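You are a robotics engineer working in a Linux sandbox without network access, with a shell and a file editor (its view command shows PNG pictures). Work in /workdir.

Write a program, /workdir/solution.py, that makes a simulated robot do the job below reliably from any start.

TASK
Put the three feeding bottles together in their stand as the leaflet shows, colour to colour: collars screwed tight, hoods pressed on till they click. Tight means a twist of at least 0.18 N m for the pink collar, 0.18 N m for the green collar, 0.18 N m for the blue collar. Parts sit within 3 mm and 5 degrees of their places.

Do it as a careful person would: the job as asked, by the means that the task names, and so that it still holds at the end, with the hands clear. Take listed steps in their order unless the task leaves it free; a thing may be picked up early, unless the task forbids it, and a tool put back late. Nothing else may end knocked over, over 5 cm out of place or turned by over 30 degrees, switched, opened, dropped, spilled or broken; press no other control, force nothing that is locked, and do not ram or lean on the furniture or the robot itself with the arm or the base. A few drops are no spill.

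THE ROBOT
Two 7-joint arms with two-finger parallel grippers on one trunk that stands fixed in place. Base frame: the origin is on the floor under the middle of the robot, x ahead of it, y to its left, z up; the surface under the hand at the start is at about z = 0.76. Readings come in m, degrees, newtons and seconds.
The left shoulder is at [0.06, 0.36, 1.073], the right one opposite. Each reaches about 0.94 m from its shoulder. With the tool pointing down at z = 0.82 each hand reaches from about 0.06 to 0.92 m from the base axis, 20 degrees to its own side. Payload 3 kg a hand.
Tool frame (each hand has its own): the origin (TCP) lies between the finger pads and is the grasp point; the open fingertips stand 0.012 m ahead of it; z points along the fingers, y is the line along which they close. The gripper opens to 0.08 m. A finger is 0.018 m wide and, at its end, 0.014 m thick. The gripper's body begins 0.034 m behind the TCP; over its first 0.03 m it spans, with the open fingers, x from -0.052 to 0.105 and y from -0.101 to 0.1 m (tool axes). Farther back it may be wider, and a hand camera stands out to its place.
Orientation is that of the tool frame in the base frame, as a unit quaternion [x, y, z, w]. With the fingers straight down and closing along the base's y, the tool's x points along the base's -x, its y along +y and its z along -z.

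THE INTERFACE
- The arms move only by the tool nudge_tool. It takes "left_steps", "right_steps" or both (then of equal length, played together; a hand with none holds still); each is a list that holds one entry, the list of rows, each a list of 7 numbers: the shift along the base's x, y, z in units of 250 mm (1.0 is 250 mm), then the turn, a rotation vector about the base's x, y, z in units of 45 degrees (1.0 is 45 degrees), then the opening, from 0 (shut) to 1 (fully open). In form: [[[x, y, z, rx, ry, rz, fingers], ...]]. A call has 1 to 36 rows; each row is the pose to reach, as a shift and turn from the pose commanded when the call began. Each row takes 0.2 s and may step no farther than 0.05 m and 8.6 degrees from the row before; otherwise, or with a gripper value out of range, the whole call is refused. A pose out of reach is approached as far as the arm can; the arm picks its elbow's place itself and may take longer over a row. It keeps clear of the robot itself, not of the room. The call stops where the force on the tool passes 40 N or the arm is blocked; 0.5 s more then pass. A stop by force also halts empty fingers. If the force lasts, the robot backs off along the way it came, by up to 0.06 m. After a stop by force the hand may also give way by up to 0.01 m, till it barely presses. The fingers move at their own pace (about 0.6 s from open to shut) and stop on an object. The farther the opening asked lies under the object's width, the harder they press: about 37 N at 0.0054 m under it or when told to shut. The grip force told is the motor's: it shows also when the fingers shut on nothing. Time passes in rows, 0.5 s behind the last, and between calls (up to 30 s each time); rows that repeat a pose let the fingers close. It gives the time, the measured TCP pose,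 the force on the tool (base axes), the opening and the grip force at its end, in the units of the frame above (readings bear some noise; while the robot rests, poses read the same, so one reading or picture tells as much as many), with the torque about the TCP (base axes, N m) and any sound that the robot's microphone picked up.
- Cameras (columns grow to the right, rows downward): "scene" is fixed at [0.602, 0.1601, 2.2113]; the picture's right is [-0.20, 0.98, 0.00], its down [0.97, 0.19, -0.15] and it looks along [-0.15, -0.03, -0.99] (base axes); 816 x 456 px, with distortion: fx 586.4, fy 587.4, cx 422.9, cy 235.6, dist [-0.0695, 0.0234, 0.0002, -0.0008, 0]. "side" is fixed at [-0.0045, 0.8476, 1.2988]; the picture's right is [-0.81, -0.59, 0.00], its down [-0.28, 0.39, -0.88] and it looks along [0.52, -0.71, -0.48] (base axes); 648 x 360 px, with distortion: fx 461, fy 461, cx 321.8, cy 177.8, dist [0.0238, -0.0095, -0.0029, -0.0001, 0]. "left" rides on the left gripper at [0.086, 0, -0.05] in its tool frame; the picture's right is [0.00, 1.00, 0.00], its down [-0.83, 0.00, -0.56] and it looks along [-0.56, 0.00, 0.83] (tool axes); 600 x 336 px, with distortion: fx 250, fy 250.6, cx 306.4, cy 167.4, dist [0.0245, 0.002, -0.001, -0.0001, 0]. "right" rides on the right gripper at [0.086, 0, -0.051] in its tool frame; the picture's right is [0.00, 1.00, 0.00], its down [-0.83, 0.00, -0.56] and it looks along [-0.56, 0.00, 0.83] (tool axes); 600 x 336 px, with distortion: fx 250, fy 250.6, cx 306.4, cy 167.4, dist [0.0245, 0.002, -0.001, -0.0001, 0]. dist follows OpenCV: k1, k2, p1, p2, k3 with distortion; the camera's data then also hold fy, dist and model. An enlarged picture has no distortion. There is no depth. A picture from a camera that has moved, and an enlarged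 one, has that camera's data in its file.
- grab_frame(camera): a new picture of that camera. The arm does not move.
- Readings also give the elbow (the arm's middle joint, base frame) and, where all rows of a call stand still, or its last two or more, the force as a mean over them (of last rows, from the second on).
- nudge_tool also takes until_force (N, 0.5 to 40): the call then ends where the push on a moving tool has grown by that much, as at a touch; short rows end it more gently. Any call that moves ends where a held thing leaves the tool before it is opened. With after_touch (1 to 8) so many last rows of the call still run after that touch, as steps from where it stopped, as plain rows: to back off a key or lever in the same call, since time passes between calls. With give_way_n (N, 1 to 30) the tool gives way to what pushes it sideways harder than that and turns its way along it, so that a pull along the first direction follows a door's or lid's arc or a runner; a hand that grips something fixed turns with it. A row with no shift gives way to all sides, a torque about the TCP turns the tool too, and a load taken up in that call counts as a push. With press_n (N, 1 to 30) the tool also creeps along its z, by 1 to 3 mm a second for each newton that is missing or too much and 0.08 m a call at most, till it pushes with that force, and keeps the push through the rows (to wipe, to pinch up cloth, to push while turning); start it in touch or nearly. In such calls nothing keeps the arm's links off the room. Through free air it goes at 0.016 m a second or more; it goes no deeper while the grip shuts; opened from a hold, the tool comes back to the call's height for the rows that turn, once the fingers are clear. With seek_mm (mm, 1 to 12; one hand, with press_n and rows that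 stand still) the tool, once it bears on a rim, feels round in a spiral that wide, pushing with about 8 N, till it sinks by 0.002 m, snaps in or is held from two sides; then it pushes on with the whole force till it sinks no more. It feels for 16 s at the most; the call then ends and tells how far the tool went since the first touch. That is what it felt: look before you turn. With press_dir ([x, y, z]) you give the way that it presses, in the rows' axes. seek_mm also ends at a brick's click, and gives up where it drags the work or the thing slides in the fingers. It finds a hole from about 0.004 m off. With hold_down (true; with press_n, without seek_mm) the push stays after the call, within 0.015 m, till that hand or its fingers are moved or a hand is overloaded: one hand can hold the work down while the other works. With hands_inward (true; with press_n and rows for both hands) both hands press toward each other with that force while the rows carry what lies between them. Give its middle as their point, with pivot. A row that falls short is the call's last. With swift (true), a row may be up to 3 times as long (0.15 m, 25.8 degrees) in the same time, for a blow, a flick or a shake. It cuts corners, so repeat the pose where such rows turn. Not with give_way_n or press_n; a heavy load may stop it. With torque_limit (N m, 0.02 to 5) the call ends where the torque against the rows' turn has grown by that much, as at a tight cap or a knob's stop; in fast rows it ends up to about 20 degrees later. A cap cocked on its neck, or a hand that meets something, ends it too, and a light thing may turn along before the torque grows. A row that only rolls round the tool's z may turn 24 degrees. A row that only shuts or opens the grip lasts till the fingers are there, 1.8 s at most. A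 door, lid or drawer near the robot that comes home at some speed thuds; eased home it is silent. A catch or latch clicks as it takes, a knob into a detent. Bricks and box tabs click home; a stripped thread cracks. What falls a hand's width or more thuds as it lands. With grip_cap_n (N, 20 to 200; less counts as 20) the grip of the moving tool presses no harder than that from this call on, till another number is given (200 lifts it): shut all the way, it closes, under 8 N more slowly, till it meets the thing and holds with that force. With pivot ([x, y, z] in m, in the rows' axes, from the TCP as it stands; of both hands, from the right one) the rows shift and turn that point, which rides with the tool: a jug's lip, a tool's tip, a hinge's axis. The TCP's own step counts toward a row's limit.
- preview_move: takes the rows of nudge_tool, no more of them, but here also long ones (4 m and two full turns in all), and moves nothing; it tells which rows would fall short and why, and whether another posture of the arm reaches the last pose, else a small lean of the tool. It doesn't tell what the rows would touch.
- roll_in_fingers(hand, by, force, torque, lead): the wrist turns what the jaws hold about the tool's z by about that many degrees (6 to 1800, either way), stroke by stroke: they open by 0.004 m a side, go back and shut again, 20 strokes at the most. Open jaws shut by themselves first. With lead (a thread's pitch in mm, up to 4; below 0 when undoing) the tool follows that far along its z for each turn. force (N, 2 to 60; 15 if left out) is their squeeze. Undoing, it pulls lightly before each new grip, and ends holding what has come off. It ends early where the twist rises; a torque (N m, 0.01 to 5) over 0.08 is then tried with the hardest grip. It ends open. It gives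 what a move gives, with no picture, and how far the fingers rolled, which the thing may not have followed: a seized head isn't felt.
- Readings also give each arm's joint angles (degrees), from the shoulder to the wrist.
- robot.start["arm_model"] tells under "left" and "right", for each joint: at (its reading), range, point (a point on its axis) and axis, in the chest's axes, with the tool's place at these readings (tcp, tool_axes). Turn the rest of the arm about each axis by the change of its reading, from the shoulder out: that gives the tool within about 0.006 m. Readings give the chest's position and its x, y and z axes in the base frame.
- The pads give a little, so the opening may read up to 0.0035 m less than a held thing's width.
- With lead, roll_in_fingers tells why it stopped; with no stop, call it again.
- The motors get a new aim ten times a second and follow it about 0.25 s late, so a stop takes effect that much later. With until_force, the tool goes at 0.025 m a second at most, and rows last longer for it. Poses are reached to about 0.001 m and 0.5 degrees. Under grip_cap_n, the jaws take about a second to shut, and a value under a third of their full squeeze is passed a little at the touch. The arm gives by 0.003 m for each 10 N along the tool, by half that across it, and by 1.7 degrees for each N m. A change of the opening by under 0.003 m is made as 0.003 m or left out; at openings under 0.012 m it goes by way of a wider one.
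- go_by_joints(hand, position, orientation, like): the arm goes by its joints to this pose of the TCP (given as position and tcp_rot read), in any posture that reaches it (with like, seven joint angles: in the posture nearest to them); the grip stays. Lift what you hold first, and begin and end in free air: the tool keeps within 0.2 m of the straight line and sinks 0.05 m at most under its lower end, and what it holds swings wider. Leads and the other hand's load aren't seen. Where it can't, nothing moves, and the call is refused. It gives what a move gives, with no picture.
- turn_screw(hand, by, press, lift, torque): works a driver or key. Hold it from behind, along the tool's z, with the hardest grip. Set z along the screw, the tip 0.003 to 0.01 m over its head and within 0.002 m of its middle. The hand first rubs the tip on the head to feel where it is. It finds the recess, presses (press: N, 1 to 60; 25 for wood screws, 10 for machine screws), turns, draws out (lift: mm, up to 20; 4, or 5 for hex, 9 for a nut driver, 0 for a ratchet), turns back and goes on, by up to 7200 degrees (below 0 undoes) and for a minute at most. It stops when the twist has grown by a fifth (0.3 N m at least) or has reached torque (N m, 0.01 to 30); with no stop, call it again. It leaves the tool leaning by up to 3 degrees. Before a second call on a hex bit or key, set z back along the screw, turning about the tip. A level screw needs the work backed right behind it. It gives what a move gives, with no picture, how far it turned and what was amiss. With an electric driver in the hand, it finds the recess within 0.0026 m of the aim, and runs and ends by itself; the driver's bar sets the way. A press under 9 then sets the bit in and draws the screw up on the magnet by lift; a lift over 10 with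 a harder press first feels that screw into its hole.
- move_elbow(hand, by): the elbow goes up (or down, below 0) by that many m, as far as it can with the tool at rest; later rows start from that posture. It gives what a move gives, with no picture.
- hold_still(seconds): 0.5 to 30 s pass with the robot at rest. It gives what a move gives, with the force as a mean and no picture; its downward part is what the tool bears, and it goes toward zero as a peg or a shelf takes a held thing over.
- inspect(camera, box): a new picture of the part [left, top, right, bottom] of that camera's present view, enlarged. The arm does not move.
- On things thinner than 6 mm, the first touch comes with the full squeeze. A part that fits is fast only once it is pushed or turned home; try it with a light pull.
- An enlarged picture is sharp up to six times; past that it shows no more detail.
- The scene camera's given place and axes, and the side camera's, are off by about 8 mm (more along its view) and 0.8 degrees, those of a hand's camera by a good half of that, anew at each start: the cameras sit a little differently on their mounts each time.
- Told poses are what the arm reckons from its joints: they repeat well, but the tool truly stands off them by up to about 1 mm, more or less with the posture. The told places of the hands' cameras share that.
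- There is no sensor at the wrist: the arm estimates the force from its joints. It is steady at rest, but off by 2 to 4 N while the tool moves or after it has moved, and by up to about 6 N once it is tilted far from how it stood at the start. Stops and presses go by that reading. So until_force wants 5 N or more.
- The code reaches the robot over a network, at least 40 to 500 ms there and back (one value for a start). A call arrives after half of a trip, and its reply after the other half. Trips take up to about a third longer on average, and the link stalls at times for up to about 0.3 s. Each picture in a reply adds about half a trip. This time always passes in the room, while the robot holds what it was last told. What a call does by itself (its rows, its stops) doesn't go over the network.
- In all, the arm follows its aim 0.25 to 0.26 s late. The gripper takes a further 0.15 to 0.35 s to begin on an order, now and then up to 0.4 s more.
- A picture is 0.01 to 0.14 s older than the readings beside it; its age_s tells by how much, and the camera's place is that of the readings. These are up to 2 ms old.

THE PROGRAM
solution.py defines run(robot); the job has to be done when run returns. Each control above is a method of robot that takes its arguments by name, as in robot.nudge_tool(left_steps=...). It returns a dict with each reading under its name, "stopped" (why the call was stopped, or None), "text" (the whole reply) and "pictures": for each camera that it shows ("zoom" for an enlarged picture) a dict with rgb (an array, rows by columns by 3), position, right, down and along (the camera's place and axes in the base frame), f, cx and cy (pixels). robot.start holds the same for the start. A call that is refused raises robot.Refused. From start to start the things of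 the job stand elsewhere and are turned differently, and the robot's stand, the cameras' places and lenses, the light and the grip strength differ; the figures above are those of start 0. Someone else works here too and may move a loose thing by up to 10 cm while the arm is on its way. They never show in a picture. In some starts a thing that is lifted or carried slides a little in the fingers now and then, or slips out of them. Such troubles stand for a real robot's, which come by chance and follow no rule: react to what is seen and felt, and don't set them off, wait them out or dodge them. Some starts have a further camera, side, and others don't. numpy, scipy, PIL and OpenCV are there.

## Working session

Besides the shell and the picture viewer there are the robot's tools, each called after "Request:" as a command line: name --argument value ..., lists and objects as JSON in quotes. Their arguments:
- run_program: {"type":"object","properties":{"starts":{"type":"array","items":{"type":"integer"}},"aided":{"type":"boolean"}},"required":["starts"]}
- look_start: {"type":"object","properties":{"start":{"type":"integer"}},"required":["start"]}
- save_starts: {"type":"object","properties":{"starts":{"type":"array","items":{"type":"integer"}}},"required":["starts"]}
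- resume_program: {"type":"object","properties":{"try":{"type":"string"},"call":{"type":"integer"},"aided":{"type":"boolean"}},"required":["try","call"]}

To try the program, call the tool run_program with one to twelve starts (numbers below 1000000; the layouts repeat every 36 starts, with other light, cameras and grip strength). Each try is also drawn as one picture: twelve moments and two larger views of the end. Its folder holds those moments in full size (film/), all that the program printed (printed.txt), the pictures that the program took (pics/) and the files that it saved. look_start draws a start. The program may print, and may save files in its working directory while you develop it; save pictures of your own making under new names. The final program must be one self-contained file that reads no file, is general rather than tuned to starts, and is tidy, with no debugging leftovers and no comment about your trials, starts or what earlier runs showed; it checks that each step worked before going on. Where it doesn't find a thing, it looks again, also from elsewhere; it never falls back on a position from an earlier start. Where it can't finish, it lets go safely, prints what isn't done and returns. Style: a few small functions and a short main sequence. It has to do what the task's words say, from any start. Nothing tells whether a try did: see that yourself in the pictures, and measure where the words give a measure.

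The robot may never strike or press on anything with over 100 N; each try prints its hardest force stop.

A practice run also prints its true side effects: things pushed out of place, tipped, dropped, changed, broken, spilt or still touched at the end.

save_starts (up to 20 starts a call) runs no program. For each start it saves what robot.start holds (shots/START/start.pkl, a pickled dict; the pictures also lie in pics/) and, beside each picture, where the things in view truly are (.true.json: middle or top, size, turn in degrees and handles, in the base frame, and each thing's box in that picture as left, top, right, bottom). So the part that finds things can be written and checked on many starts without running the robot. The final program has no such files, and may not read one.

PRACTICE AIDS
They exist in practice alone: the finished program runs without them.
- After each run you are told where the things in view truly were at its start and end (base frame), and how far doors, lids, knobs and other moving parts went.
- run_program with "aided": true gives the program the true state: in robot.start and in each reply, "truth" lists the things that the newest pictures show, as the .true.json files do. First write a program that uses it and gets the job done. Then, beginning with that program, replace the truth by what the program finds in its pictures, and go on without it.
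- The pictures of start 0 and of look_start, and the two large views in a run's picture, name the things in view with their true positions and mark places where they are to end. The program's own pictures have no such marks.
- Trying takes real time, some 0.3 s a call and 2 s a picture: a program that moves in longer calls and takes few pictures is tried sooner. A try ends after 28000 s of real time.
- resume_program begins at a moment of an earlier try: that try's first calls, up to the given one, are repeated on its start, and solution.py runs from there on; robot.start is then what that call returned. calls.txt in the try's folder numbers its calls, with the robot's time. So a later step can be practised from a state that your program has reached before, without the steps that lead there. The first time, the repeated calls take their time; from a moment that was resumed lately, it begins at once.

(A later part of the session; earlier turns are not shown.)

```bash
cd /workdir && cat src/i_plan.py
```

```text
@dataclass(frozen=True)
class Handling:
    """How a kind of part is gripped and where it belongs (m and N)."""
    tips: float  # the lowest height on the part to which the fingers may reach
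    opening: float  # of the jaws before and after the grip
    width: float  # that the jaws read when they hold it
    squeeze: float
    seat: float  # height of its foot over the table when it is in place
    clear: float  # how far over that it is free of what it goes into
    enough: float  # how far over that it may stop and still have gone in
    drop: float = 0.0  # how far over its place it is let go


HANDLING = {"bottle": Handling(0.1, 0.062, 0.039, 30, 0.01, 0.022, 0.012),
            "tube": Handling(0.0885, 0.054, 0.0375, 20, 0.025, 0.1, 0.025, 0.013),
            "teat": Handling(0.01, 0.046, 0.021, 20, 0.122, 0.005, 0.003),
            "collar": Handling(0.0045, 0.066, 0.051, 200, 0.1135, 0.053, 0.0095),
            "hood": Handling(0.013, 0.07, 0.0525, 200, 0.125, 0.041, 0.0055)}
LEANS = (0, 15, -15, 30, -30, 40, -40, 50, -50, 60, -60, 70, -70, 80, -80, 90, -90)
YAWS = range(0, 360, 15)
INVERTED = 135
SEAT = TABLE + HANDLING["collar"].seat
PITCH = 0.003
GRIP = 0.0255
TWIST_STROKE = 30
TIGHT = 0.35


def slant_cost(frames):
    """Cost of leaning the hand, forward or (far more) sideways."""
    return 2 * np.arccos(np.clip(-frames[:, 2, 2], -1, 1)) ** 2 + 15 * frames[:, 2, 1] ** 2


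def grips(arm, room, part, leans, steep=0.7):
    """For each lean of the hand against the part's axis, the best pose that grips the part; by its foot if it is upside down."""
    how, aims, way_up = HANDLING[part.kind], np.array(list(itertools.product(YAWS, leans))), 1
    if part.lean() > INVERTED:
        how, way_up = replace(how, tips=0.0148, opening=0.068), -1
    frames = part.frame * [1, way_up, way_up] @ np.array([pointing(*aim) for aim in aims])
    aims, frames = aims[-frames[:, 2, 2] > steep], frames[-frames[:, 2, 2] > steep]
    if not len(aims):
        return {}
    heights = how.tips + way_up * (0.008 * np.cos(np.radians(aims[:, 1:])) + 0.009 * np.abs(np.sin(np.radians(aims[:, 1:]))))
    places = part.at(heights) - 0.004 * frames[:, :, 2]
    fingertips = places[:, 2] + (frames[:, 2] @ np.vstack(hand_shape(how.opening)[:2]).T).min(1)
    places[:, 2] += np.clip(TABLE + 0.0045 - fingertips, 0, 0.004)
    poses = ranked(arm, room, places, frames, how.opening, slant_cost(frames), max(0.06, how.clear + 0.03))
    return {aims[pose.number, 1]: pose for pose in poses[::-1]}


def rough_grips(arm, room, part):
    """Poses that grip a lying part anywhere along it; jaws that stand askew turn it as they shut."""
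    poses, surface, top = [], skin(part.pieces()), 0.6 * np.vstack(SHAPES[part.kind])[:, 2].max()
    for skew in (0, 15, 30, 45, 54, 62):
        heights = np.arange(top, 0.015 / np.cos(np.radians(skew)), -0.006)
        if not len(heights) or any(pose.cost < 0.5 + skew / 15 for pose in poses):
            break
        aims = np.array(list(itertools.product({skew, -skew, 180 + skew, 180 - skew}, range(-45, 46, 9), heights, (0.005, 0.009))))
        frames = np.array([pointing(azimuth(part.frame[:, 2]) + yaw, tilt) for yaw, tilt in aims[:, :2]])
        places = part.at(aims[:, 2:3]) - aims[:, 3:] * frames[:, :, 2]
        costs = slant_cost(frames) + skew / 15 + 30 * (top - aims[:, 2]) + 400 * (aims[:, 3] - 0.005)
        x, y, z = np.moveaxis((surface - places[:, None]) @ frames, 2, 0)
        openings = 0.014 + 0.004 * np.ceil(500 * np.abs(y * (np.abs(x) < 0.012)).max(1))
        openings[((z < -0.031) & (-0.055 < x) & (x < 0.108)).any(1)] = np.inf
        for opening in set(openings[openings < 0.08]):
            these = openings == opening
            poses += ranked(arm, room, places[these], frames[these], opening, costs[these], 0.06)[:1]
    return poses


def destination(bench, part, colour):
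    """The part as it is to stand on a stack."""
    return replace(part, place=np.append(bench.stacks[colour][-1].middle()[:2], TABLE + HANDLING[part.kind].seat), frame=np.eye(3))


def any_ways(bench, part, room):
    """Ways (cost, arm, grip) to take a part at all, such that it can be set upright if it should be; the best first."""
    ways = [(pose.cost, arm, pose) for arm in bench.arms for pose in grips(arm, room, part, LEANS).values()]
    if 60 < part.lean() < INVERTED:
        ways += [(pose.cost, arm, pose) for arm in bench.arms for pose in rough_grips(arm, room, part)]
    if 30 < part.lean() < INVERTED and part.kind != "tube":
        ways = [(cost + resting_slant(part.within(pose.place, pose.frame), pose.opening)[0] / 2, arm, pose) for cost, arm, pose in ways]
    return sorted(ways, key=lambda way: way[0])


def direct_ways(bench, part, colour):
    """Ways (cost, arm, grip) to take a part such that the same hand can put it on a stack, the best first."""
    goal, ways = destination(bench, part, colour), []
    goal.place = goal.place + HANDLING[part.kind].drop * UP
    here, there = bench.room(part), bench.room(part, *bench.stacks[colour])
    for arm in bench.arms if part.kind == "tube" or part.lean() < 30 else ():
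        picks = grips(arm, here, part, LEANS)
        seats = grips(arm, there, goal, list(picks), 0.3) if picks else {}
        ways += [(picks[lean].cost + seat.cost, arm, picks[lean]) for lean, seat in seats.items()]
    return sorted(ways, key=lambda way: way[0])


def foreseen(bench, kind):
    """The bench as it will be when the parts of a kind are put on."""
    later = copy.copy(bench)
    later.loose = [part for part in bench.loose if KINDS.index(part.kind) >= KINDS.index(kind)]
    later.stacks = {colour: stack + [seated(k, stack) for k in KINDS[len(stack) - 1:KINDS.index(kind) + 1]] for colour, stack in bench.stacks.items()}
    return later


def standing_poses(bench, arm, colour):
    """Poses in which the arm's load stands in its place on a stack, the best first."""
    how, level = HANDLING[arm.load.kind], pointing(0)
    frames = np.array([turn(np.radians(yaw) * UP) @ aligning(level @ arm.load.frame[:, 2], UP) @ level for yaw in YAWS])
    places = destination(bench, arm.load, colour).place + how.drop * UP - frames @ arm.load.place
    return ranked(arm, bench.room(*bench.stacks[colour]), places, frames, how.opening, slant_cost(frames), how.clear + 0.03)


def open_spots(bench, radius, keep_off):
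    """Places on the table with room round them and so far from the stand's middle, those within easy reach of both arms first."""
    free = np.uint8(bench.open_table() & (np.linalg.norm(GRID - bench.rings()[1].place[:2], axis=2) > keep_off))
    free = cv2.erode(free * ~bench.doubted, np.ones((11, 11))) * (sum(footprint(thing, free.shape, CORNER) for thing in bench.things()) == 0)
    room = cv2.distanceTransform(np.uint8(free), cv2.DIST_L2, 5) * CELL
    scores = (room > radius + 0.008) * (1 + np.minimum(room, radius + 0.04) - 0.15 * np.linalg.norm(GRID - [0.42, 0.1], axis=2))
    while scores.max() > 0:
        row, column = np.unravel_index(scores.argmax(), scores.shape)
        yield GRID[row, column]
        cv2.circle(scores, (int(column), int(row)), 12, 0, -1)


def settled(part):
    """The part as it will come to rest on the table."""
    lean = min(RESTS[part.kind], key=lambda rest: abs(rest - part.lean()))
    rest, = resting(part.kind, part.colour, [lean], [azimuth(part.frame[:, 2])])
    return replace(rest, place=rest.place + part.middle() * LEVEL)


def resting_slant(load, opening, most=70):
    """Cost, lean and height of the hand as it best sets a load down: upright if that can be, else lying."""
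    options, rests, play = [], RESTS[load.kind], 7 if load.kind == "bottle" else 20
    for tilt in range(-most, most + 1):
        part, hand = load.placed(np.zeros(3), pointing(0, tilt)), np.vstack(hand_shape(opening)) @ pointing(0, tilt)[2]
        low = np.vstack(part.pieces())[:, 2].min() - 0.001
        drop = max(0, 0.006 + low - hand.min())
        misfit = min(((part.lean() - rest) / play) ** 2 + (rest - rests[0]) / 9 for rest in rests)
        options.append((misfit + 200 * drop + abs(tilt) / 400, tilt, TABLE + drop - low))
    return min(options)


def resting_poses(bench, arm, most):
    """Ways (cost, pose) to lay the arm's load down, with the hand leant so far at most, where it will be easy to take."""
    load, opening, options = arm.load, min(0.08, arm.width() + 0.018), []
    _, tilt, z = resting_slant(load, opening, most)
    frames, rest = np.array([pointing(yaw, tilt) for yaw in range(0, 360, 45)]), settled(load.placed(np.zeros(3), pointing(0, tilt)))
    radius, lies = np.linalg.norm((np.vstack(rest.pieces()) - rest.middle())[:, :2], axis=1).max(), rest.lean() > 30
    later, colour = foreseen(bench, load.kind), load.colour if load.colour in COLOURS else bench.rings()[1].colour
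    for spot in itertools.islice(open_spots(bench, radius, 0.13 if load.kind == "hood" else 0), 10):
        poses = ranked(arm, bench.room(), np.c_[spot - (frames @ load.middle())[:, :2], np.full(8, z)], frames, opening, rise=0.06)
        for pose in poses[:6 if lies else 1]:
            ways = direct_ways(later, settled(load.placed(pose.place, pose.frame)), colour)
            options.append((0.3 * pose.cost + (ways[0][0] if ways else 20), pose))
        if options and min(cost for cost, _ in options) < (3.3 if lies else 0.9):
            break
    return options


def meeting(bench, giver):
    """Poses (giver, taker) in which a load that is held by its foot lies level between the hands, their jaws crosswise."""
    taker, how, room, load = bench.other(giver), HANDLING[giver.load.kind], bench.room(), giver.load
    aims = np.array(list(itertools.product((0.36, 0.48), (-0.04, 0.1), (0.9, 0.98, 1.06), (-30, 0, 30), range(0, 360, 45))))
    axes = np.array([turn(np.radians(yaw) * UP) @ aligning(UP, heading(90 * giver.inward)) @ turn(np.radians(roll) * UP) for yaw, roll in aims[:, 3:]])
    frames, ways = axes @ load.frame.T, []
    gives = {pose.number: pose for pose in ranked(giver, room, aims[:, :3] - frames @ load.place, frames, 0.08, 8 * (aims[:, 2] - 0.9))}
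    for yaw in (90, 270):
        for take in ranked(taker, room, aims[:, :3] + (how.tips + 0.012) * axes[:, :, 2], axes @ pointing(yaw), 0.08):
            ways += [(gives[take.number].cost + take.cost, gives[take.number], take)] if take.number in gives else []
    for _, give, take in sorted(ways, key=lambda way: way[0]):
        if all(np.linalg.norm(shifted(arm, pose, -0.08 * pose.frame[:, 2]).place - pose.place) > 0.07 for arm, pose in ((giver, give), (taker, take))):
            return give, take


def screw_stroke(bench, colour):
    """The arm, first pose and angle of the best stroke for turning a collar."""
    room, collar, options = bench.room(*bench.stacks[colour]), bench.stacks[colour][-1], []
    for arm in bench.arms:
        for pose in ranked(arm, room, [collar.at(GRIP)] * len(YAWS), list(map(pointing, YAWS)), HANDLING["collar"].opening, rise=0.08)[:1]:
            postures = np.tile(pose.posture, (20, 1))
            postures[:, 6] = (arm.chain.low[6] + arm.chain.high[6]) / 2 + arm.inward * np.radians(np.arange(-142.5, 150, 15))
            frames, margins = arm.chain.forward(postures)[3], room.margin(arm, postures, pose.opening)
            for first, count in itertools.product(range(16), (4, 6, 8, 11)):
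                if first + count < 20 and margins[first:first + count + 1].min() > 0.003:
                    cost = pose.cost - count / 4 - 100 * min(0.012, margins[first:first + count + 1].min()) + abs(first + count / 2 - 9.5) / 20
                    options.append((cost, arm, replace(pose, frame=pointing(azimuth(-frames[first, :, 0])), posture=postures[first]), 15 * count))
    if not options:
        raise Trouble(f"no hand can turn the {collar}")
    return min(options, key=lambda option: option[0])[1:]


def side_holds(bench, room, helper, colour):
    """Poses in which a hand, slanting in clear of the neighbours, holds a bottle by its body."""
    middle, bottle = bench.rings()[1], bench.stacks[colour][1]
    row, end = middle.frame[:, 0], (bench.stacks[colour][0].place - middle.place) @ middle.frame[:, 0] / 0.086
    yaws = azimuth(row) + np.array(YAWS)
    aims = [(yaw, tilt) for yaw in yaws for tilt in (50, 55) if abs(heading(yaw) @ row) < 0.1 or end * heading(yaw) @ row < -0.1]
    places = [bottle.at(0.0665 + 0.0016 * (tilt - 50)) - 0.012 * heading(yaw) for yaw, tilt in aims]
    frames = [pointing(*aim) for aim in aims]
    return [pose for swivel in (0, -0.5, -0.8, -1.1) for pose in ranked(helper, room, places, frames, 0.072, rise=0.12, swivel=swivel)]


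def tightening_way(bench, colour, *without):
    """The best way (cost, helper, hold, arm, grip) for one hand to hold a bottle while the other twists its collar."""
    room, ways = bench.room(*without, *(part for stack in bench.stacks.values() for part in stack[1:])), []
    places, frames = [bench.stacks[colour][-1].at(GRIP)] * len(YAWS), [bench.rings()[1].frame @ pointing(yaw) for yaw in YAWS]
    for helper, arm in itertools.permutations(bench.arms):
        holds = side_holds(bench, room, helper, colour)
        for grip in ranked(arm, room, places, frames, HANDLING["collar"].opening, rise=0.1):
            if not arm.chain.low[6] + 0.1 < grip.posture[6] + arm.inward * np.radians(TWIST_STROKE) < arm.chain.high[6] - 0.1:
                continue
            low, high = balls(arm, np.array([grip.posture, drawn_back(arm, grip).posture]))[:, None]
            for hold in holds:
                facing = np.degrees(np.angle(complex(*grip.frame[:2, 0]) / complex(*hold.frame[:2, 2]))) - TWIST_STROKE / 2
                if abs(facing) < 31:
                    others = balls(helper, hold.posture[None])
                    gap = min(apart(low[:, :6], others)[0], apart(low, others[:, :6])[0], apart(high, others)[0] + 0.01)
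                    ways += [(hold.cost + grip.cost + abs(facing) / 50 + 0.02 / gap, helper, hold, arm, grip)] if gap > 0.003 else []
    room = bench.room(*without)
    for cost, helper, hold, arm, grip in sorted(ways, key=lambda way: way[0])[:25]:
        moves = (helper, hold, helper.keep_off), (arm, grip, balls(helper, hold.posture[None]))
        if all(route(hand, room, others, hand.home, drawn_back(hand, pose))[1] <= 0 for hand, pose, others in moves):
            return cost, helper, hold, arm, grip
    return (np.inf,)
```

```bash
cd /workdir && cat src/j_skills.py src/k_screw.py src/m_main.py
```

```text
def pick(bench, arm, part, grip):
    """Takes a loose part, following it by eye on the way down."""
    bench.go(arm, shifted(arm, grip, 0.2 * UP))
    wide = bench.confirm(arm)
    arm.jaws(grip.opening)
    arm.glide(grip.place + 0.055 * UP, grip.frame)
    close, lies = arm.look(part), abs(part.frame[2, 2]) < 0.9999 or np.vstack(part.pieces())[:, 2].min() > TABLE + 0.004
    seen, = fit(fit([part], [wide, close], FLOATS if lies else SLIDES), [close], reach=0.005)
    if seen.match < 0.35:
        raise Trouble(f"the {part} is not seen where it was")
    spin = seen.frame @ part.frame.T
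    place, frame = spin @ (grip.place - part.place) + seen.place, turn(Rotation.from_matrix(spin).as_rotvec() * UP) @ grip.frame
    arm.glide(place + 0.04 * UP, frame)
    if arm.glide(place, frame, pace=0.005, until_force=10)["stopped"]:
        raise Trouble(f"the fingers met something at the {part}")
    arm.jaws(0, grip_cap_n=HANDLING[part.kind].squeeze)
    if arm.width() < 0.004:
        raise Trouble(f"the fingers missed the {part}")
    arm.hold(seen)
    bench.loose.remove(part)
    rise(arm, 0.03)
    if arm.swings:
        arm.check_load(arm.look())


def let_go(arm, opening):
    """Opens the jaws and gives the load as it was let go."""
    part, arm.load = arm.held(), None
    arm.jaws(opening)
    return part


def hand_over(bench, giver, give, take):
    """Passes the load to the other hand, which takes it by its top; gives that arm."""
    taker = bench.other(giver)
    bench.go(giver, give)
    travel(taker, giver, Room(bench.things() + [giver.held()], bench.table), shifted(taker, take, -0.08 * take.frame[:, 2]))
    taker.jaws(0.075)
    if taker.glide(giver.held().at(HANDLING[giver.load.kind].tips + 0.012), take.frame, pace=0.005, until_force=12)["stopped"]:
        raise Trouble(f"the other hand met something at the {giver.load}")
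    taker.jaws(0, grip_cap_n=HANDLING[giver.load.kind].squeeze)
    if taker.width() < 0.6 * HANDLING[giver.load.kind].width:
        raise Trouble(f"the other hand missed the {giver.load}")
    taker.hold(let_go(giver, 0.075))
    taker.swings = False
    slide(giver, shifted(giver, giver.stance(), -0.08 * give.frame[:, 2]))
    return taker


def lay_down(bench, arm):
    """Puts the load on an open spot of the table; if it is upside down, by way of the other hand."""
    if arm.load.frame[2, 2] > 0.6 and arm.load.kind != "tube" and (poses := meeting(bench, arm)):
        arm = hand_over(bench, arm, *poses)
    options = resting_poses(bench, arm, 70) or resting_poses(bench, arm, 30)
    if not options:
        raise Trouble(f"there is no room to put the {arm.load} down")
    pose = min(options, key=lambda option: option[0])[1]
    bench.go(arm, shifted(arm, pose, 0.065 * UP))
    planned = arm.held()
    arm.check_load(bench.confirm(arm))
    if abs(arm.held().lean() - planned.lean()) > 15:
        raise Trouble(f"the {arm.load} has swung in the fingers")
    arm.glide(pose.place + 0.035 * UP, pose.frame)
    arm.touch(pose.place)
    part = settled(let_go(arm, pose.opening))
    rise(arm, 0.06)
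    bench.loose += fit([part], [arm.look(part)], reach=0.015)
    rise(arm, 0.14)


def empty_hands(bench):
    for arm in bench.arms:
        if arm.load:
            lay_down(bench, arm)


def take_anyhow(bench, part):
    """Takes a part by whatever grip there is room for; a neighbour that hems it in is set aside first."""
    empty_hands(bench)
    ways = any_ways(bench, part, bench.room(part))
    if not ways or ways[0][0] > 6:
        for neighbour in sorted(bench.loose, key=lambda other: np.linalg.norm(other.middle() - part.middle()))[1:5]:
            freed, moves = any_ways(bench, part, bench.room(part, neighbour)), any_ways(bench, neighbour, bench.room(neighbour))
            if freed and moves and (not ways or max(freed[0][0], moves[0][0]) < ways[0][0] - 2):
                pick(bench, moves[0][1], neighbour, moves[0][2])
                lay_down(bench, moves[0][1])
                ways = any_ways(bench, part, bench.room(part))
                break
    if not ways:
        raise Trouble(f"no hand can get at the {part}")
    pick(bench, ways[0][1], part, ways[0][2])
    return ways[0][1]


def make_room(bench):
    """Sets aside the parts that bottles in the stand would hem in."""
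    for part in list(bench.loose):
        if part.kind != "bottle" and part in bench.loose:
            later = any_ways(bench, part, foreseen(bench, part.kind).room(part))
            if not later or later[0][0] > 3.5:
                bottles = [other for other in bench.loose if other.kind == "bottle"]
                early = any_ways(bench, part, bench.room(part, *bottles))
                if early and (not later or early[0][0] < later[0][0] - 1.5):
                    lay_down(bench, take_anyhow(bench, part))


def fetch(bench, kind, colour):
    """Gets a part into a hand such that it can go on a stack, and gives that arm."""
    for _ in range(4):
        arm = next((arm for arm in bench.arms if arm.load), None)
        if not arm:
            parts = [part for part in bench.loose if suits(part, kind, colour)]
            if not parts:
                raise Trouble(f"no {kind} for the {colour} bottle is to be seen")
            ways = [(*way, part) for part in parts for way in direct_ways(bench, part, colour)[:1] if way[0] < 5]
            if ways:
                _, arm, grip, part = min(ways, key=lambda way: way[0])
                pick(bench, arm, part, grip)
            else:
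                arm = take_anyhow(bench, min(parts, key=lambda part: min((way[0] for way in any_ways(bench, part, bench.room(part))), default=99)))
        well_held = suits(arm.load, kind, colour) and arm.width() > 0.6 * HANDLING[kind].width and (kind == "tube" or not arm.swings)
        if well_held and any(pose.cost < 6 for pose in standing_poses(bench, arm, colour)):
            return arm
        lay_down(bench, arm)
    raise Trouble(f"the {kind} cannot be held as the {colour} bottle needs it")


def note_top(bench, colour, view):
    """Sees exactly where the top of a stack is, unless the load hides it."""
    stack = bench.stacks[colour]
    known = [landmark_of(stack)] if stack[1:] else bench.rings()
    view = view if stack[1:] else view.hiding(bench.stacked())
    if sum(len(view.edges(thing, 2)[0]) for thing in known) < 30:
        return
    seen = fit(known, [view], reach=0.005)
    if seen[0].match < 0.4:
        raise Trouble(f"the {stack[-1]} is not seen where it was")
    if stack[1:]:
        stack[-1] = replace(stack[-1], place=stack[-1].place + seen[0].place - known[0].place)
    else:
        bench.note_stand(seen)


def line_up(bench, arm, colour):
    """Brings the load, upright, just over a stack."""
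    how, poses = HANDLING[arm.load.kind], standing_poses(bench, arm, colour)
    if not poses:
        raise Trouble(f"the {arm.load} cannot be brought to the {colour} bottle")
    bench.go(arm, shifted(arm, poses[0], (how.clear + 0.035) * UP))
    bench.confirm(arm)
    for _ in range(4):
        view = arm.look(arm.held(), *(bench.rings() if arm.load.kind == "bottle" else [landmark_of(bench.stacks[colour])]))
        if arm.load.kind != "tube":
            note_top(bench, colour, view)
        if not arm.check_load(view) or arm.held().lean() > 15:
            break
        frame = aligning(arm.held().frame[:, 2], UP) @ arm.pose()[1]
        place = destination(bench, arm.load, colour).place - frame @ arm.load.place
        if np.linalg.norm((place - arm.pose()[0]) * LEVEL) < 0.005:
            return arm.glide(place + (how.clear + 0.008) * UP, frame)
        arm.glide(place + (how.clear + 0.025) * UP, frame)
    raise Trouble(f"the {arm.load} does not stay put in the fingers")


def excess(arm):
    """How far the load stands over its seat."""
    return arm.held().place[2] - TABLE - HANDLING[arm.load.kind].seat


def lower(arm):
    """Lowers the load till it is in its place, or for a collar on its thread; where it catches, it is felt in."""
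    kind, how = arm.load.kind, HANDLING[arm.load.kind]
    arm.touch(arm.pose()[0] - (excess(arm) - (how.drop or -0.003)) * UP)
    if excess(arm) > how.enough:
        arm.check_load(arm.look(arm.held()))
    if excess(arm) > how.enough and kind == "collar":
        for angle in (-20, 20):
            arm.press(12, angle)
    if excess(arm) > how.enough and kind not in TINTS:
        arm.press(10, seek_mm=5)
    if excess(arm) > how.enough:
        raise Trouble(f"the {arm.load} does not go home")


def snap(arm, ring):
    """Presses the hood in hand down till it clicks, keeping it over the ring's middle."""
    for force in (24, 27, 30, 30):
        arm.press(force, rows=10, shift=(ring.place - arm.held().place) * LEVEL, torque_limit=2)
        if arm.clicked:
            return
    raise Trouble(f"the {arm.load} did not click")


def verify(bench, arm, colour):
    """Looks at the part last put on a stack."""
    stack = bench.stacks[colour]
    landmark = landmark_of(stack)
    top = np.append(landmark.place[:2], np.vstack(landmark.pieces())[:, 2].max())
    aims = np.array(list(itertools.product(YAWS, (0, 0.04, 0.08))))
    places = [top + 0.08 * UP - back * heading(yaw) for yaw, back in aims]
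    for pose in ranked(arm, bench.room(), places, [pointing(yaw) for yaw in aims[:, 0]], arm.opening, 10 * aims[:, 1])[:1]:
        bench.go(arm, pose)
    seen, = fit([landmark], [arm.look(landmark)])
    shift = seen.place - landmark.place
    if seen.match < 0.4 or np.linalg.norm(shift) > 0.005:
        doubtful = stack.pop() if stack[-1].kind in TINTS else stack[-1]
        raise Trouble(f"the {doubtful} does not sit right over the {stack[0]}")
    stack[-1] = replace(stack[-1], place=stack[-1].place + shift)


def add(kind, bench, colour):
    """Puts the next part on a stack."""
    arm = fetch(bench, kind, colour)
    line_up(bench, arm, colour)
    lower(arm)
    stack = bench.stacks[colour]
    if kind == "hood":
        snap(arm, stack[0])
    part = let_go(arm, HANDLING[kind].opening)
    stack.append(destination(bench, part, colour) if kind not in ("collar", "hood") else seated(kind, stack))
    if kind == "collar":
        stack[-1].place[2] = min(part.place[2], SEAT + 2 * PITCH)
    bench.built.pop(colour, None)
    rise(arm, 0.08)
    if kind != "collar":
        verify(bench, arm, colour)


def straighten(bench, colour):
    """Sets a bottle upright that leans in its ring."""
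    stack, bottle = bench.stacks[colour], bench.leaning[colour]
    height = max(0.108, np.vstack([piece for part in stack for piece in part.pieces()])[:, 2].max() - TABLE - 0.042)
    room, frames = bench.room(*stack), [bottle.frame @ pointing(yaw) for yaw in YAWS]
    ways = [(pose.cost, arm, pose) for arm in bench.arms for pose in ranked(arm, room, [bottle.at(height)] * len(YAWS), frames, 0.072, rise=0.1)]
    if not ways:
        raise Trouble(f"no hand can get at the {bottle}")
    _, arm, grip = min(ways, key=lambda way: way[0])
    bench.go(arm, shifted(arm, grip, 0.1 * bottle.frame[:, 2]))
    arm.jaws(grip.opening)
    arm.touch(grip.place)
    arm.jaws(0, grip_cap_n=30)
    arm.glide(seated("bottle", stack).at(height + 0.001), aligning(bottle.frame[:, 2], UP) @ grip.frame, pace=0.004, until_force=20)
    arm.jaws(grip.opening)
    rise(arm, 0.1)
def take_collar(arm, collar, frame):
    """Shuts the jaws on the collar's upper step; their width tells if it stands higher or lower than was thought."""
    for _ in range(7):
        arm.glide(collar.at(GRIP), frame)
        arm.jaws(0, grip_cap_n=HANDLING["collar"].squeeze)
        if 0.043 < arm.width() < 0.0495:
            return
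        collar.place[2] = max(SEAT, collar.place[2] + np.interp(arm.width(), (0.03, 0.043, 0.0495), (-0.004, -0.001, 0.0015)))
        arm.jaws(HANDLING["collar"].opening)
    raise Trouble(f"the fingers get no hold on the {collar}")


def release_collar(arm, turn_back):
    arm.jaws(HANDLING["collar"].opening)
    arm.nudge(0.002 * UP, turn_back * UP, rows=1 + int(turn_back / 22))


def run_down(bench, colour):
    """Runs a collar down its thread with one hand, pushing so that the bottle does not turn along."""
    empty_hands(bench)
    arm, start, angle = screw_stroke(bench, colour)
    collar, spare = bench.stacks[colour][-1], 0
    bench.go(arm, shifted(arm, start, 0.08 * UP))
    bench.confirm(arm)
    arm.jaws(start.opening)
    arm.glide(collar.at(GRIP + 0.004), start.frame)
    for _ in range(2000 // angle):
        take_collar(arm, collar, start.frame)
        arm.press(20, -angle, rows=angle // 15, torque_limit=1.0)
        place, frame = arm.pose()
        swept = np.degrees(Rotation.from_matrix(frame @ start.frame.T).magnitude())
        spare = spare + swept if collar.place[2] < SEAT + 0.001 else 0
        collar.place[2] = max(SEAT, min(collar.place[2] - PITCH * swept / 360, place[2] - GRIP + 0.0032))
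        release_collar(arm, swept if spare < 300 else 0)
        if spare >= 300:
            collar.worked = 1
            return rise(arm, 0.08)
    raise Trouble(f"the {collar} does not screw down")


def clear_lane(bench, colour):
    """Sets aside a part that lies where a hand has to go to hold a bottle, and gives the best way to tighten its collar."""
    cost, *way = tightening_way(bench, colour)
    for part in sorted(bench.loose, key=lambda part: np.linalg.norm(part.place - bench.stacks[colour][0].place))[:2]:
        if cost > 3 and tightening_way(bench, colour, part)[0] < cost - 1:
            lay_down(bench, take_anyhow(bench, part))
            cost, *way = tightening_way(bench, colour)
    if not way:
        raise Trouble(f"no hand can hold the {colour} bottle")
    return way


def hold_bottle(bench, helper, hold, bottle):
    """Comes down beside a bottle, goes in and grips its body."""
    bench.go(helper, drawn_back(helper, hold))
    bench.confirm(helper)
    helper.jaws(hold.opening)
    helper.glide(hold.place - 0.04 * hold.frame[:, 2], hold.frame)
    if helper.glide(hold.place, hold.frame, pace=0.005, until_force=12)["stopped"]:
        raise Trouble(f"the hand met something at the {bottle}")
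    helper.jaws(0, grip_cap_n=200)
    if helper.width() < 0.045:
        raise Trouble(f"the fingers get no hold on the {bottle}")


def twist(arm, helper):
    """Turns the gripped collar till it resists, lets it go, and gives the twist that both arms felt (N m)."""
    arm.press(25, rows=4, torque_limit=2)
    if not arm.press(25, -TWIST_STROKE, rows=TWIST_STROKE // 2, torque_limit=0.45)["stopped"]:
        release_collar(arm, TWIST_STROKE)
        return 0.0
    arm.press(25, rows=4, torque_limit=2)
    arm.press(25, -3.5, torque_limit=2)
    loaded = arm.read("wrist_torque")[2] - helper.read("wrist_torque")[2]
    release_collar(arm, 0)
    return (loaded - arm.read("wrist_torque")[2] + helper.read("wrist_torque")[2]) / 2


def tighten(bench, colour):
    """Twists a collar tight while the other hand holds the bottle."""
    empty_hands(bench)
    helper, hold, arm, grip = clear_lane(bench, colour)
    collar = bench.stacks[colour][-1]
    hold_bottle(bench, helper, hold, bench.stacks[colour][1])
    travel(arm, helper, bench.room(), drawn_back(arm, grip))
    arm.jaws(grip.opening)
    arm.glide(collar.at(GRIP + 0.03), grip.frame)
    for _ in range(25):
        take_collar(arm, collar, grip.frame)
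        felt = twist(arm, helper)
        if felt > TIGHT:
            break
    withdraw(bench)
    if felt <= TIGHT or collar.place[2] > SEAT + 0.0025:
        raise Trouble(f"the {collar} does not get tight on its seat")
    collar.worked = 2
    print(f"The {collar} is tight at {felt:.2f} N m.")


def back_off(arm):
    """Takes a hand up out of the work; it lets go of all but a load."""
    way_back = arm.way_back
    if arm.opening == 0 and not arm.load:
        arm.jaws(arm.width() + 0.018)
    if way_back:
        arm.swing(way_back)
    place, frame = arm.pose()
    if place[2] < 1.0 + 0.03 * bool(arm.load):
        slide(arm, shifted(arm, arm.stance(), 0.04 * (UP if arm.load else -frame[:, 2])))
        rise(arm, 0.1)


def withdraw(bench):
    """Takes the hands, the upper one first, to their homes."""
    for arm in sorted(bench.arms, key=lambda arm: -arm.pose()[0][2]):
        back_off(arm)
        bench.park(arm)
STEPS = {"place in its ring": partial(add, "bottle"), "vent tube": partial(add, "tube"), "teat": partial(add, "teat"),
         "collar": partial(add, "collar"), "screwed-down collar": run_down, "tight collar": tighten, "hood": partial(add, "hood")}


def recover(bench):
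    """Frees the hands, takes them out of the work and looks at the table anew."""
    for arm in bench.arms:
        if arm.load:
            with contextlib.suppress(Trouble):
                back_off(bench.other(arm))
                back_off(arm)
                lay_down(bench, arm)
    withdraw(bench)
    bench.survey()
    empty_hands(bench)


def next_job(bench):
    """Stage and colour of the earliest step that is left and has not failed too often."""
    jobs = zip(map(bench.stage, COLOURS), COLOURS)
    return min((job for job in jobs if job[0] < len(STEPS) and bench.troubles[job] < 6), default=None)


def work(bench):
    """Does the leaflet's steps in their order, each for all three bottles, going by what is seen to be done."""
    if not bench.busy and bench.troubles[None] < 4:
        make_room(bench)
    while job := next_job(bench):
        bench.turn_to(job)
        list(STEPS.values())[job[0]](bench, job[1])


def put_aside(bench):
    """Lowers whatever is still held till it touches, and lets it go."""
    for arm in bench.arms:
        if arm.load:
            arm.touch(shifted(arm, arm.stance(), (TABLE - np.vstack(arm.held().pieces())[:, 2].min()) * UP).place)
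            let_go(arm, 0.08)


def run(robot):
    bench = Bench(robot)
    for _ in range(30):
        try:
            recover(bench)
            if leaning := [colour for colour in bench.leaning if bench.troubles[colour] < 3]:
                bench.troubles[leaning[0]] += 1
                straighten(bench, leaning[0])
            elif next_job(bench):
                work(bench)
            else:
                break
        except (Trouble, robot.Refused) as trouble:
            print(f"Trouble: {trouble}.")
            bench.troubles[bench.busy] += 1
            bench.turn_to(bench.busy)
    for step in (withdraw, empty_hands, put_aside, withdraw):
        with contextlib.suppress(Trouble, robot.Refused):
            step(bench)
    for colour in COLOURS:
        for name in list(STEPS)[bench.stage(colour):][:1]:
            print(f"Not done: the {colour} bottle lacks its {name} and all that comes after.")
```

```bash
cd /workdir && cat src/h_bench.py
```

```text
KINDS = ("bottle", "tube", "teat", "collar", "hood")
TINTS = {"tube": "purple", "teat": "amber"}
RESTS = {"bottle": (0, 90), "tube": (81,), "teat": (0, 114), "collar": (0, 180, 100), "hood": (0, 93, 180)}
LOOKOUTS = {"left": [(0.37, 0.5), (0.52, 0.2)], "right": [(0.38, -0.31), (0.36, -0.02), (0.52, -0.2)]}
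FURTHER_LOOKOUTS = {"left": [(0.6, 0.45), (0.33, 0.25)], "right": [(0.6, 0.0), (0.62, -0.22)]}


def suits(part, kind, colour):
    return part.kind == kind and (part.colour == colour or part.colour not in COLOURS)


def landmark_of(stack):
    """What shows best where the top of a stack is."""
    top = stack[-1]
    if top.kind == "collar":
        return Thing("nipple", "amber", np.append(top.place[:2], TABLE + HANDLING["teat"].seat), np.eye(3))
    return replace(top, kind="flange") if top.kind == "tube" else top


def seated(kind, stack):
    """The part of a kind that belongs on a stack, in its place over the ring."""
    ring = stack[0]
    return Thing(kind, TINTS.get(kind, ring.colour), np.append(ring.place[:2], TABLE + HANDLING[kind].seat), np.eye(3))


def seen_top(stack, views):
    """The landmark of a stack, upright or tipped in its ring, whichever fits best."""
    ring, landmark = stack[0], landmark_of(stack)
    landmark, views = replace(landmark, place=np.append(ring.place[:2], landmark.place[2])), [view.hiding(ring.pieces()) for view in views]
    best, = fit([landmark], views)
    for lean in (6, 12, 18, 24) if best.match < 0.55 else ():
        for yaw in np.linspace(0, 360, lean, endpoint=False):
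            seen, = fit([landmark.moved(0, turn(np.radians(lean) * heading(yaw + 90)), ring.at(0.028) + 0.027 * heading(yaw))], views)
            best = seen if seen.match > max(0.5, best.match + 0.1 * (best.lean() < 1)) else best
    return best


class Bench:
    """The arms and all that is known of the table.

    stacks holds, for each colour, the ring and the parts seen on it, built all that was put there, and leaning the bottle if it leans;
    busy is the job in hand, troubles counts the failures of each, and doubted maps the spots where something unknown was seen.
    """

    def __init__(self, robot):
        readings = dict(robot.start)
        self.arms = [Arm(robot, side, readings) for side in LOOKOUTS]
        for arm in self.arms:
            arm.home = self.lookout(arm, LOOKOUTS[arm.side][0])
            self.other(arm).keep_off = balls(arm, arm.home.posture[None])
        self.table, self.fixtures, self.loose, self.stacks, self.built, self.leaning = None, [], [], {}, {}, {}
        self.doubted, self.busy, self.troubles = np.zeros(GRID.shape[:2], bool), None, Counter()

    def turn_to(self, job):
        """Takes up a job, with the more freedom in the choice of poses the more often it has failed."""
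        self.busy = job
        for arm in self.arms:
            arm.whim = 0.5 * max(0, self.troubles[job] - 1)

    def stage(self, colour):
        """How many steps are done for a bottle."""
        return sum(1 + part.worked for part in self.stacks.get(colour, [])[1:])

    def rings(self):
        return [stack[0] for stack in self.stacks.values()]

    def things(self):
        plate = [replace(ring, kind="stand", colour="white") for ring in self.rings()[1:2]]
        return self.fixtures + self.loose + plate + [thing for stack in self.stacks.values() for thing in stack]

    def stacked(self):
        return [piece for stack in self.stacks.values() for part in stack[1:] for piece in part.pieces()]

    def room(self, *without):
        return Room([thing for thing in self.things() if thing not in without], self.table)

    def park(self, arm):
        if np.linalg.norm(arm.pose()[0] - arm.home.place) > 0.01:
            travel(arm, self.other(arm), self.room(), arm.home)

    def other(self, arm):
        return self.arms[arm is self.arms[0]]

    def go(self, arm, goal):
        """Takes an arm to a pose in free air, once the other arm is out of the way."""
        self.park(self.other(arm))
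        if arm.load:
            carry(arm, self.room(), goal.place)
        travel(arm, self.other(arm), self.room(), goal)

    def lookout(self, arm, spot):
        place, frame = np.append(spot, 1.17), pointing(0, -10)
        return Pose(place, frame, arm.chain.inverse(place[None], frame[None])[0][0])

    def overview(self, spots):
        """Pictures of the whole table, by arm."""
        views = {}
        for arm in self.arms:
            for spot in spots[arm.side][::-1]:
                self.go(arm, self.lookout(arm, spot))
                views.setdefault(arm, []).append(arm.look())
        return views

    def note_stand(self, rings):
        """Takes note of where the rings are; what stands in them has moved with them."""
        moved = {ring.colour: [ring] for ring in rings}
        for colour, (ring, *parts) in self.stacks.items():
            moved[colour] += [replace(part, place=part.place + moved[colour][0].place - ring.place) for part in parts]
        self.stacks = moved

    def note_furniture(self, views):
        self.note_stand(find_stand(views))
        self.table, self.fixtures = find_table(views), []
        for arm in self.arms:
            arm.walls = Room([], self.table)
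        for kind, yaws in (("leaflet", range(-30, 31, 3)), ("rack", range(0, 180, 6))):
            allowed = self.open_table() & (GRID[..., 0] < self.table[1][0] - 0.06)
            self.fixtures += find(views, resting(kind, "white", [0], yaws), allowed, height=TABLE + 0.01)[:1]

    def open_table(self):
        """Map of the table top where neither the stand nor the leaflet is."""
        taken = sum(footprint(thing, GRID.shape[:2], CORNER) for thing in self.things() if thing.kind in ("stand", "leaflet"))
        return ((GRID > self.table[0]) & (GRID < self.table[1])).all(2) & (taken == 0)

    def calibrate(self, arm, views):
        """Finds how the arm's camera sits on its mount, from looks at the rings from several sides."""
        middle, close = self.rings()[1].place, []
        facing = azimuth(middle - arm.chain.points[0])
        for side, height in ((-1, 0.22), (0, 0.1), (1, 0.22)):
            aims = np.array(list(itertools.product((75, 60, 45, 30), (0.02, 0.06, 0.1), (0, 0.03, 0.06))))
            places = [middle - back * heading(facing + side * yaw) + (height + rise) * UP for yaw, back, rise in aims]
            frames = [pointing(facing + side * yaw, -8) for yaw in aims[:, 0]]
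            for pose in ranked(arm, self.room(), places, frames, 0.08, aims @ [-0.03, 10, 15], 0.05)[:1]:
                self.go(arm, pose)
                close.append(arm.look(*self.rings()))
        rings = fit(self.rings(), views + close, reach=0.016, mount=arm.mount)
        rings = fit(rings, views + close, reach=0.004, mount=arm.mount)
        if rings[0].match < 0.85 - 0.2 * arm.whim:
            arm.mount[:] = 0
            raise Trouble("the looks at the stand do not agree")
        self.note_stand(rings)

    def missing(self):
        """How many parts of each kind and colour are not accounted for."""
        whole = Counter((kind, TINTS.get(kind, colour)) for kind in KINDS for colour in COLOURS)
        return whole - Counter((part.kind, part.colour) for part in self.things() + [arm.load for arm in self.arms if arm.load])

    def search(self, views, allowed, floor=TABLE, least=0.4):
        """Finds missing parts that rest on a floor, however they lie."""
        found = []
        for (kind, colour), count in self.missing().items():
            known = [piece for thing in self.things() if thing.colour == colour for piece in thing.pieces()]
            fits, rest = [], [view.hiding(known) for view in views]
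            for lean in RESTS[kind]:
                if sum(part.match > 0.85 for part in fits) < count or (kind, lean) == ("collar", 180):
                    attitudes = resting(kind, colour, [lean], range(0, 360, 10) if lean % 180 else [0], floor)
                    fits += find(rest, attitudes, allowed, FLOATS if lean % 180 or floor > TABLE else SLIDES)
            found += [revised(part, rest) for part in fits]
        for part in sorted(found, key=lambda part: -part.match):
            if (part.kind, part.colour) in self.missing() and part.match > least:
                if all(overlap(part, other) < 0.3 for other in self.loose if other.colour == part.colour):
                    self.loose.append(part)

    def note_parts(self, views):
        self.loose = []
        self.search([view.hiding(self.stacked()) for view in views], self.open_table())

    def note_stacks(self, views):
        """Strikes off the parts that are not seen on their stacks, and notes the bottles that lean."""
        self.leaning = {}
        for colour, stack in self.stacks.items():
            stack += [replace(part, place=np.append(stack[0].place[:2], part.place[2])) for part in self.built.get(colour, [])[len(stack):]]
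            self.built[colour] = list(stack)
            while stack[1:] and (top := seen_top(stack, views)).match < 0.3:
                stack.pop()
            if stack[1:] and np.linalg.norm((top.middle() - stack[0].place) * LEVEL) > 0.007:
                foot = np.append(stack[0].place[:2], landmark_of(stack).place[2])
                self.leaning[colour] = seated("bottle", stack).moved(top.place - foot, top.frame, foot)

    def note_perched(self, views):
        """Finds parts that have fallen on the stand or a stack; one that has fallen right into its place counts as put on."""
        for stack in self.stacks.values():
            home = seated(KINDS[min(4, len(stack) - 1)], stack)
            if (home.kind, home.colour) not in self.missing() or len(stack) > 5:
                continue
            if home.kind == "bottle":
                stack.append(home)
                continue
            model = replace(home, kind="flange") if home.kind == "tube" else home
            part, = fit([replace(model, place=home.place + 0.005 * UP)], views, FLOATS, 0.015)
            off = np.abs(part.middle() - model.middle())
            sits = (off < (0.007, 0.007, 0.02)).all() and part.lean() < 20 if home.kind == "collar" else (off < 0.003).all() and part.lean() < 8
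            if part.match > 0.65 and sits and home.kind != "hood":
                stack.append(replace(home, place=home.place + off[2] * (home.kind == "collar") * UP))
            elif part.match > 0.55 and part.middle()[2] > model.middle()[2] - 0.003:
                self.loose.append(replace(part, kind=home.kind))
        self.note_stacks(views)
        near = np.linalg.norm(GRID - self.rings()[1].place[:2], axis=2) < 0.16
        for floor, allowed in ((0.012, near | self.open_table()), (0.032, near), (0.127, near)):
            self.search(views, allowed, TABLE + floor, 0.5)

    def survey(self):
        """Finds all things anew; where some are missing, it looks from more places."""
        views = self.overview(LOOKOUTS)
        self.note_furniture(sum(views.values(), []))
        for arm in self.arms[::-1]:
            if not arm.mount.any():
                self.calibrate(arm, views[arm])
        views = sum(views.values(), [])
        self.note_furniture(views)
        self.note_stacks(views)
        self.note_parts(views)
        if self.missing() or self.arms[0].whim:
            views += sum(self.overview(FURTHER_LOOKOUTS).values(), [])
            self.note_parts(views)
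        if self.missing():
            self.note_perched(views)

    def confirm(self, arm):
        """A wide look from where the arm is, to see that no part lies near it where none is known; a spot is doubted only once."""
        view = arm.look()
        rest = view.hiding([piece for thing in self.things() for piece in thing.pieces()])
        near = cv2.erode(np.uint8(self.open_table()), np.ones((11, 11))) * (np.linalg.norm(GRID - arm.pose()[0][:2], axis=2) < 0.22)
        maps = [overhead([rest], colour, TABLE) for colour in (*COLOURS, "purple", "amber")]
        visible = sample(rest.clear, rest.project(np.dstack([GRID, np.full(GRID.shape[:2], TABLE)])))
        maps[-1] -= 1.3 * cv2.blur(maps[-1], (25, 25)) / (cv2.blur(visible, (25, 25)) + 0.05)
        strange = np.any([cv2.blur(np.float32(near * seen), (5, 5)) > 0.3 for seen in maps], 0) & ~self.doubted
        if strange.any():
            self.doubted |= cv2.dilate(np.uint8(strange), np.ones((9, 9))) > 0
            raise Trouble("something on the table has moved")
        return view
```

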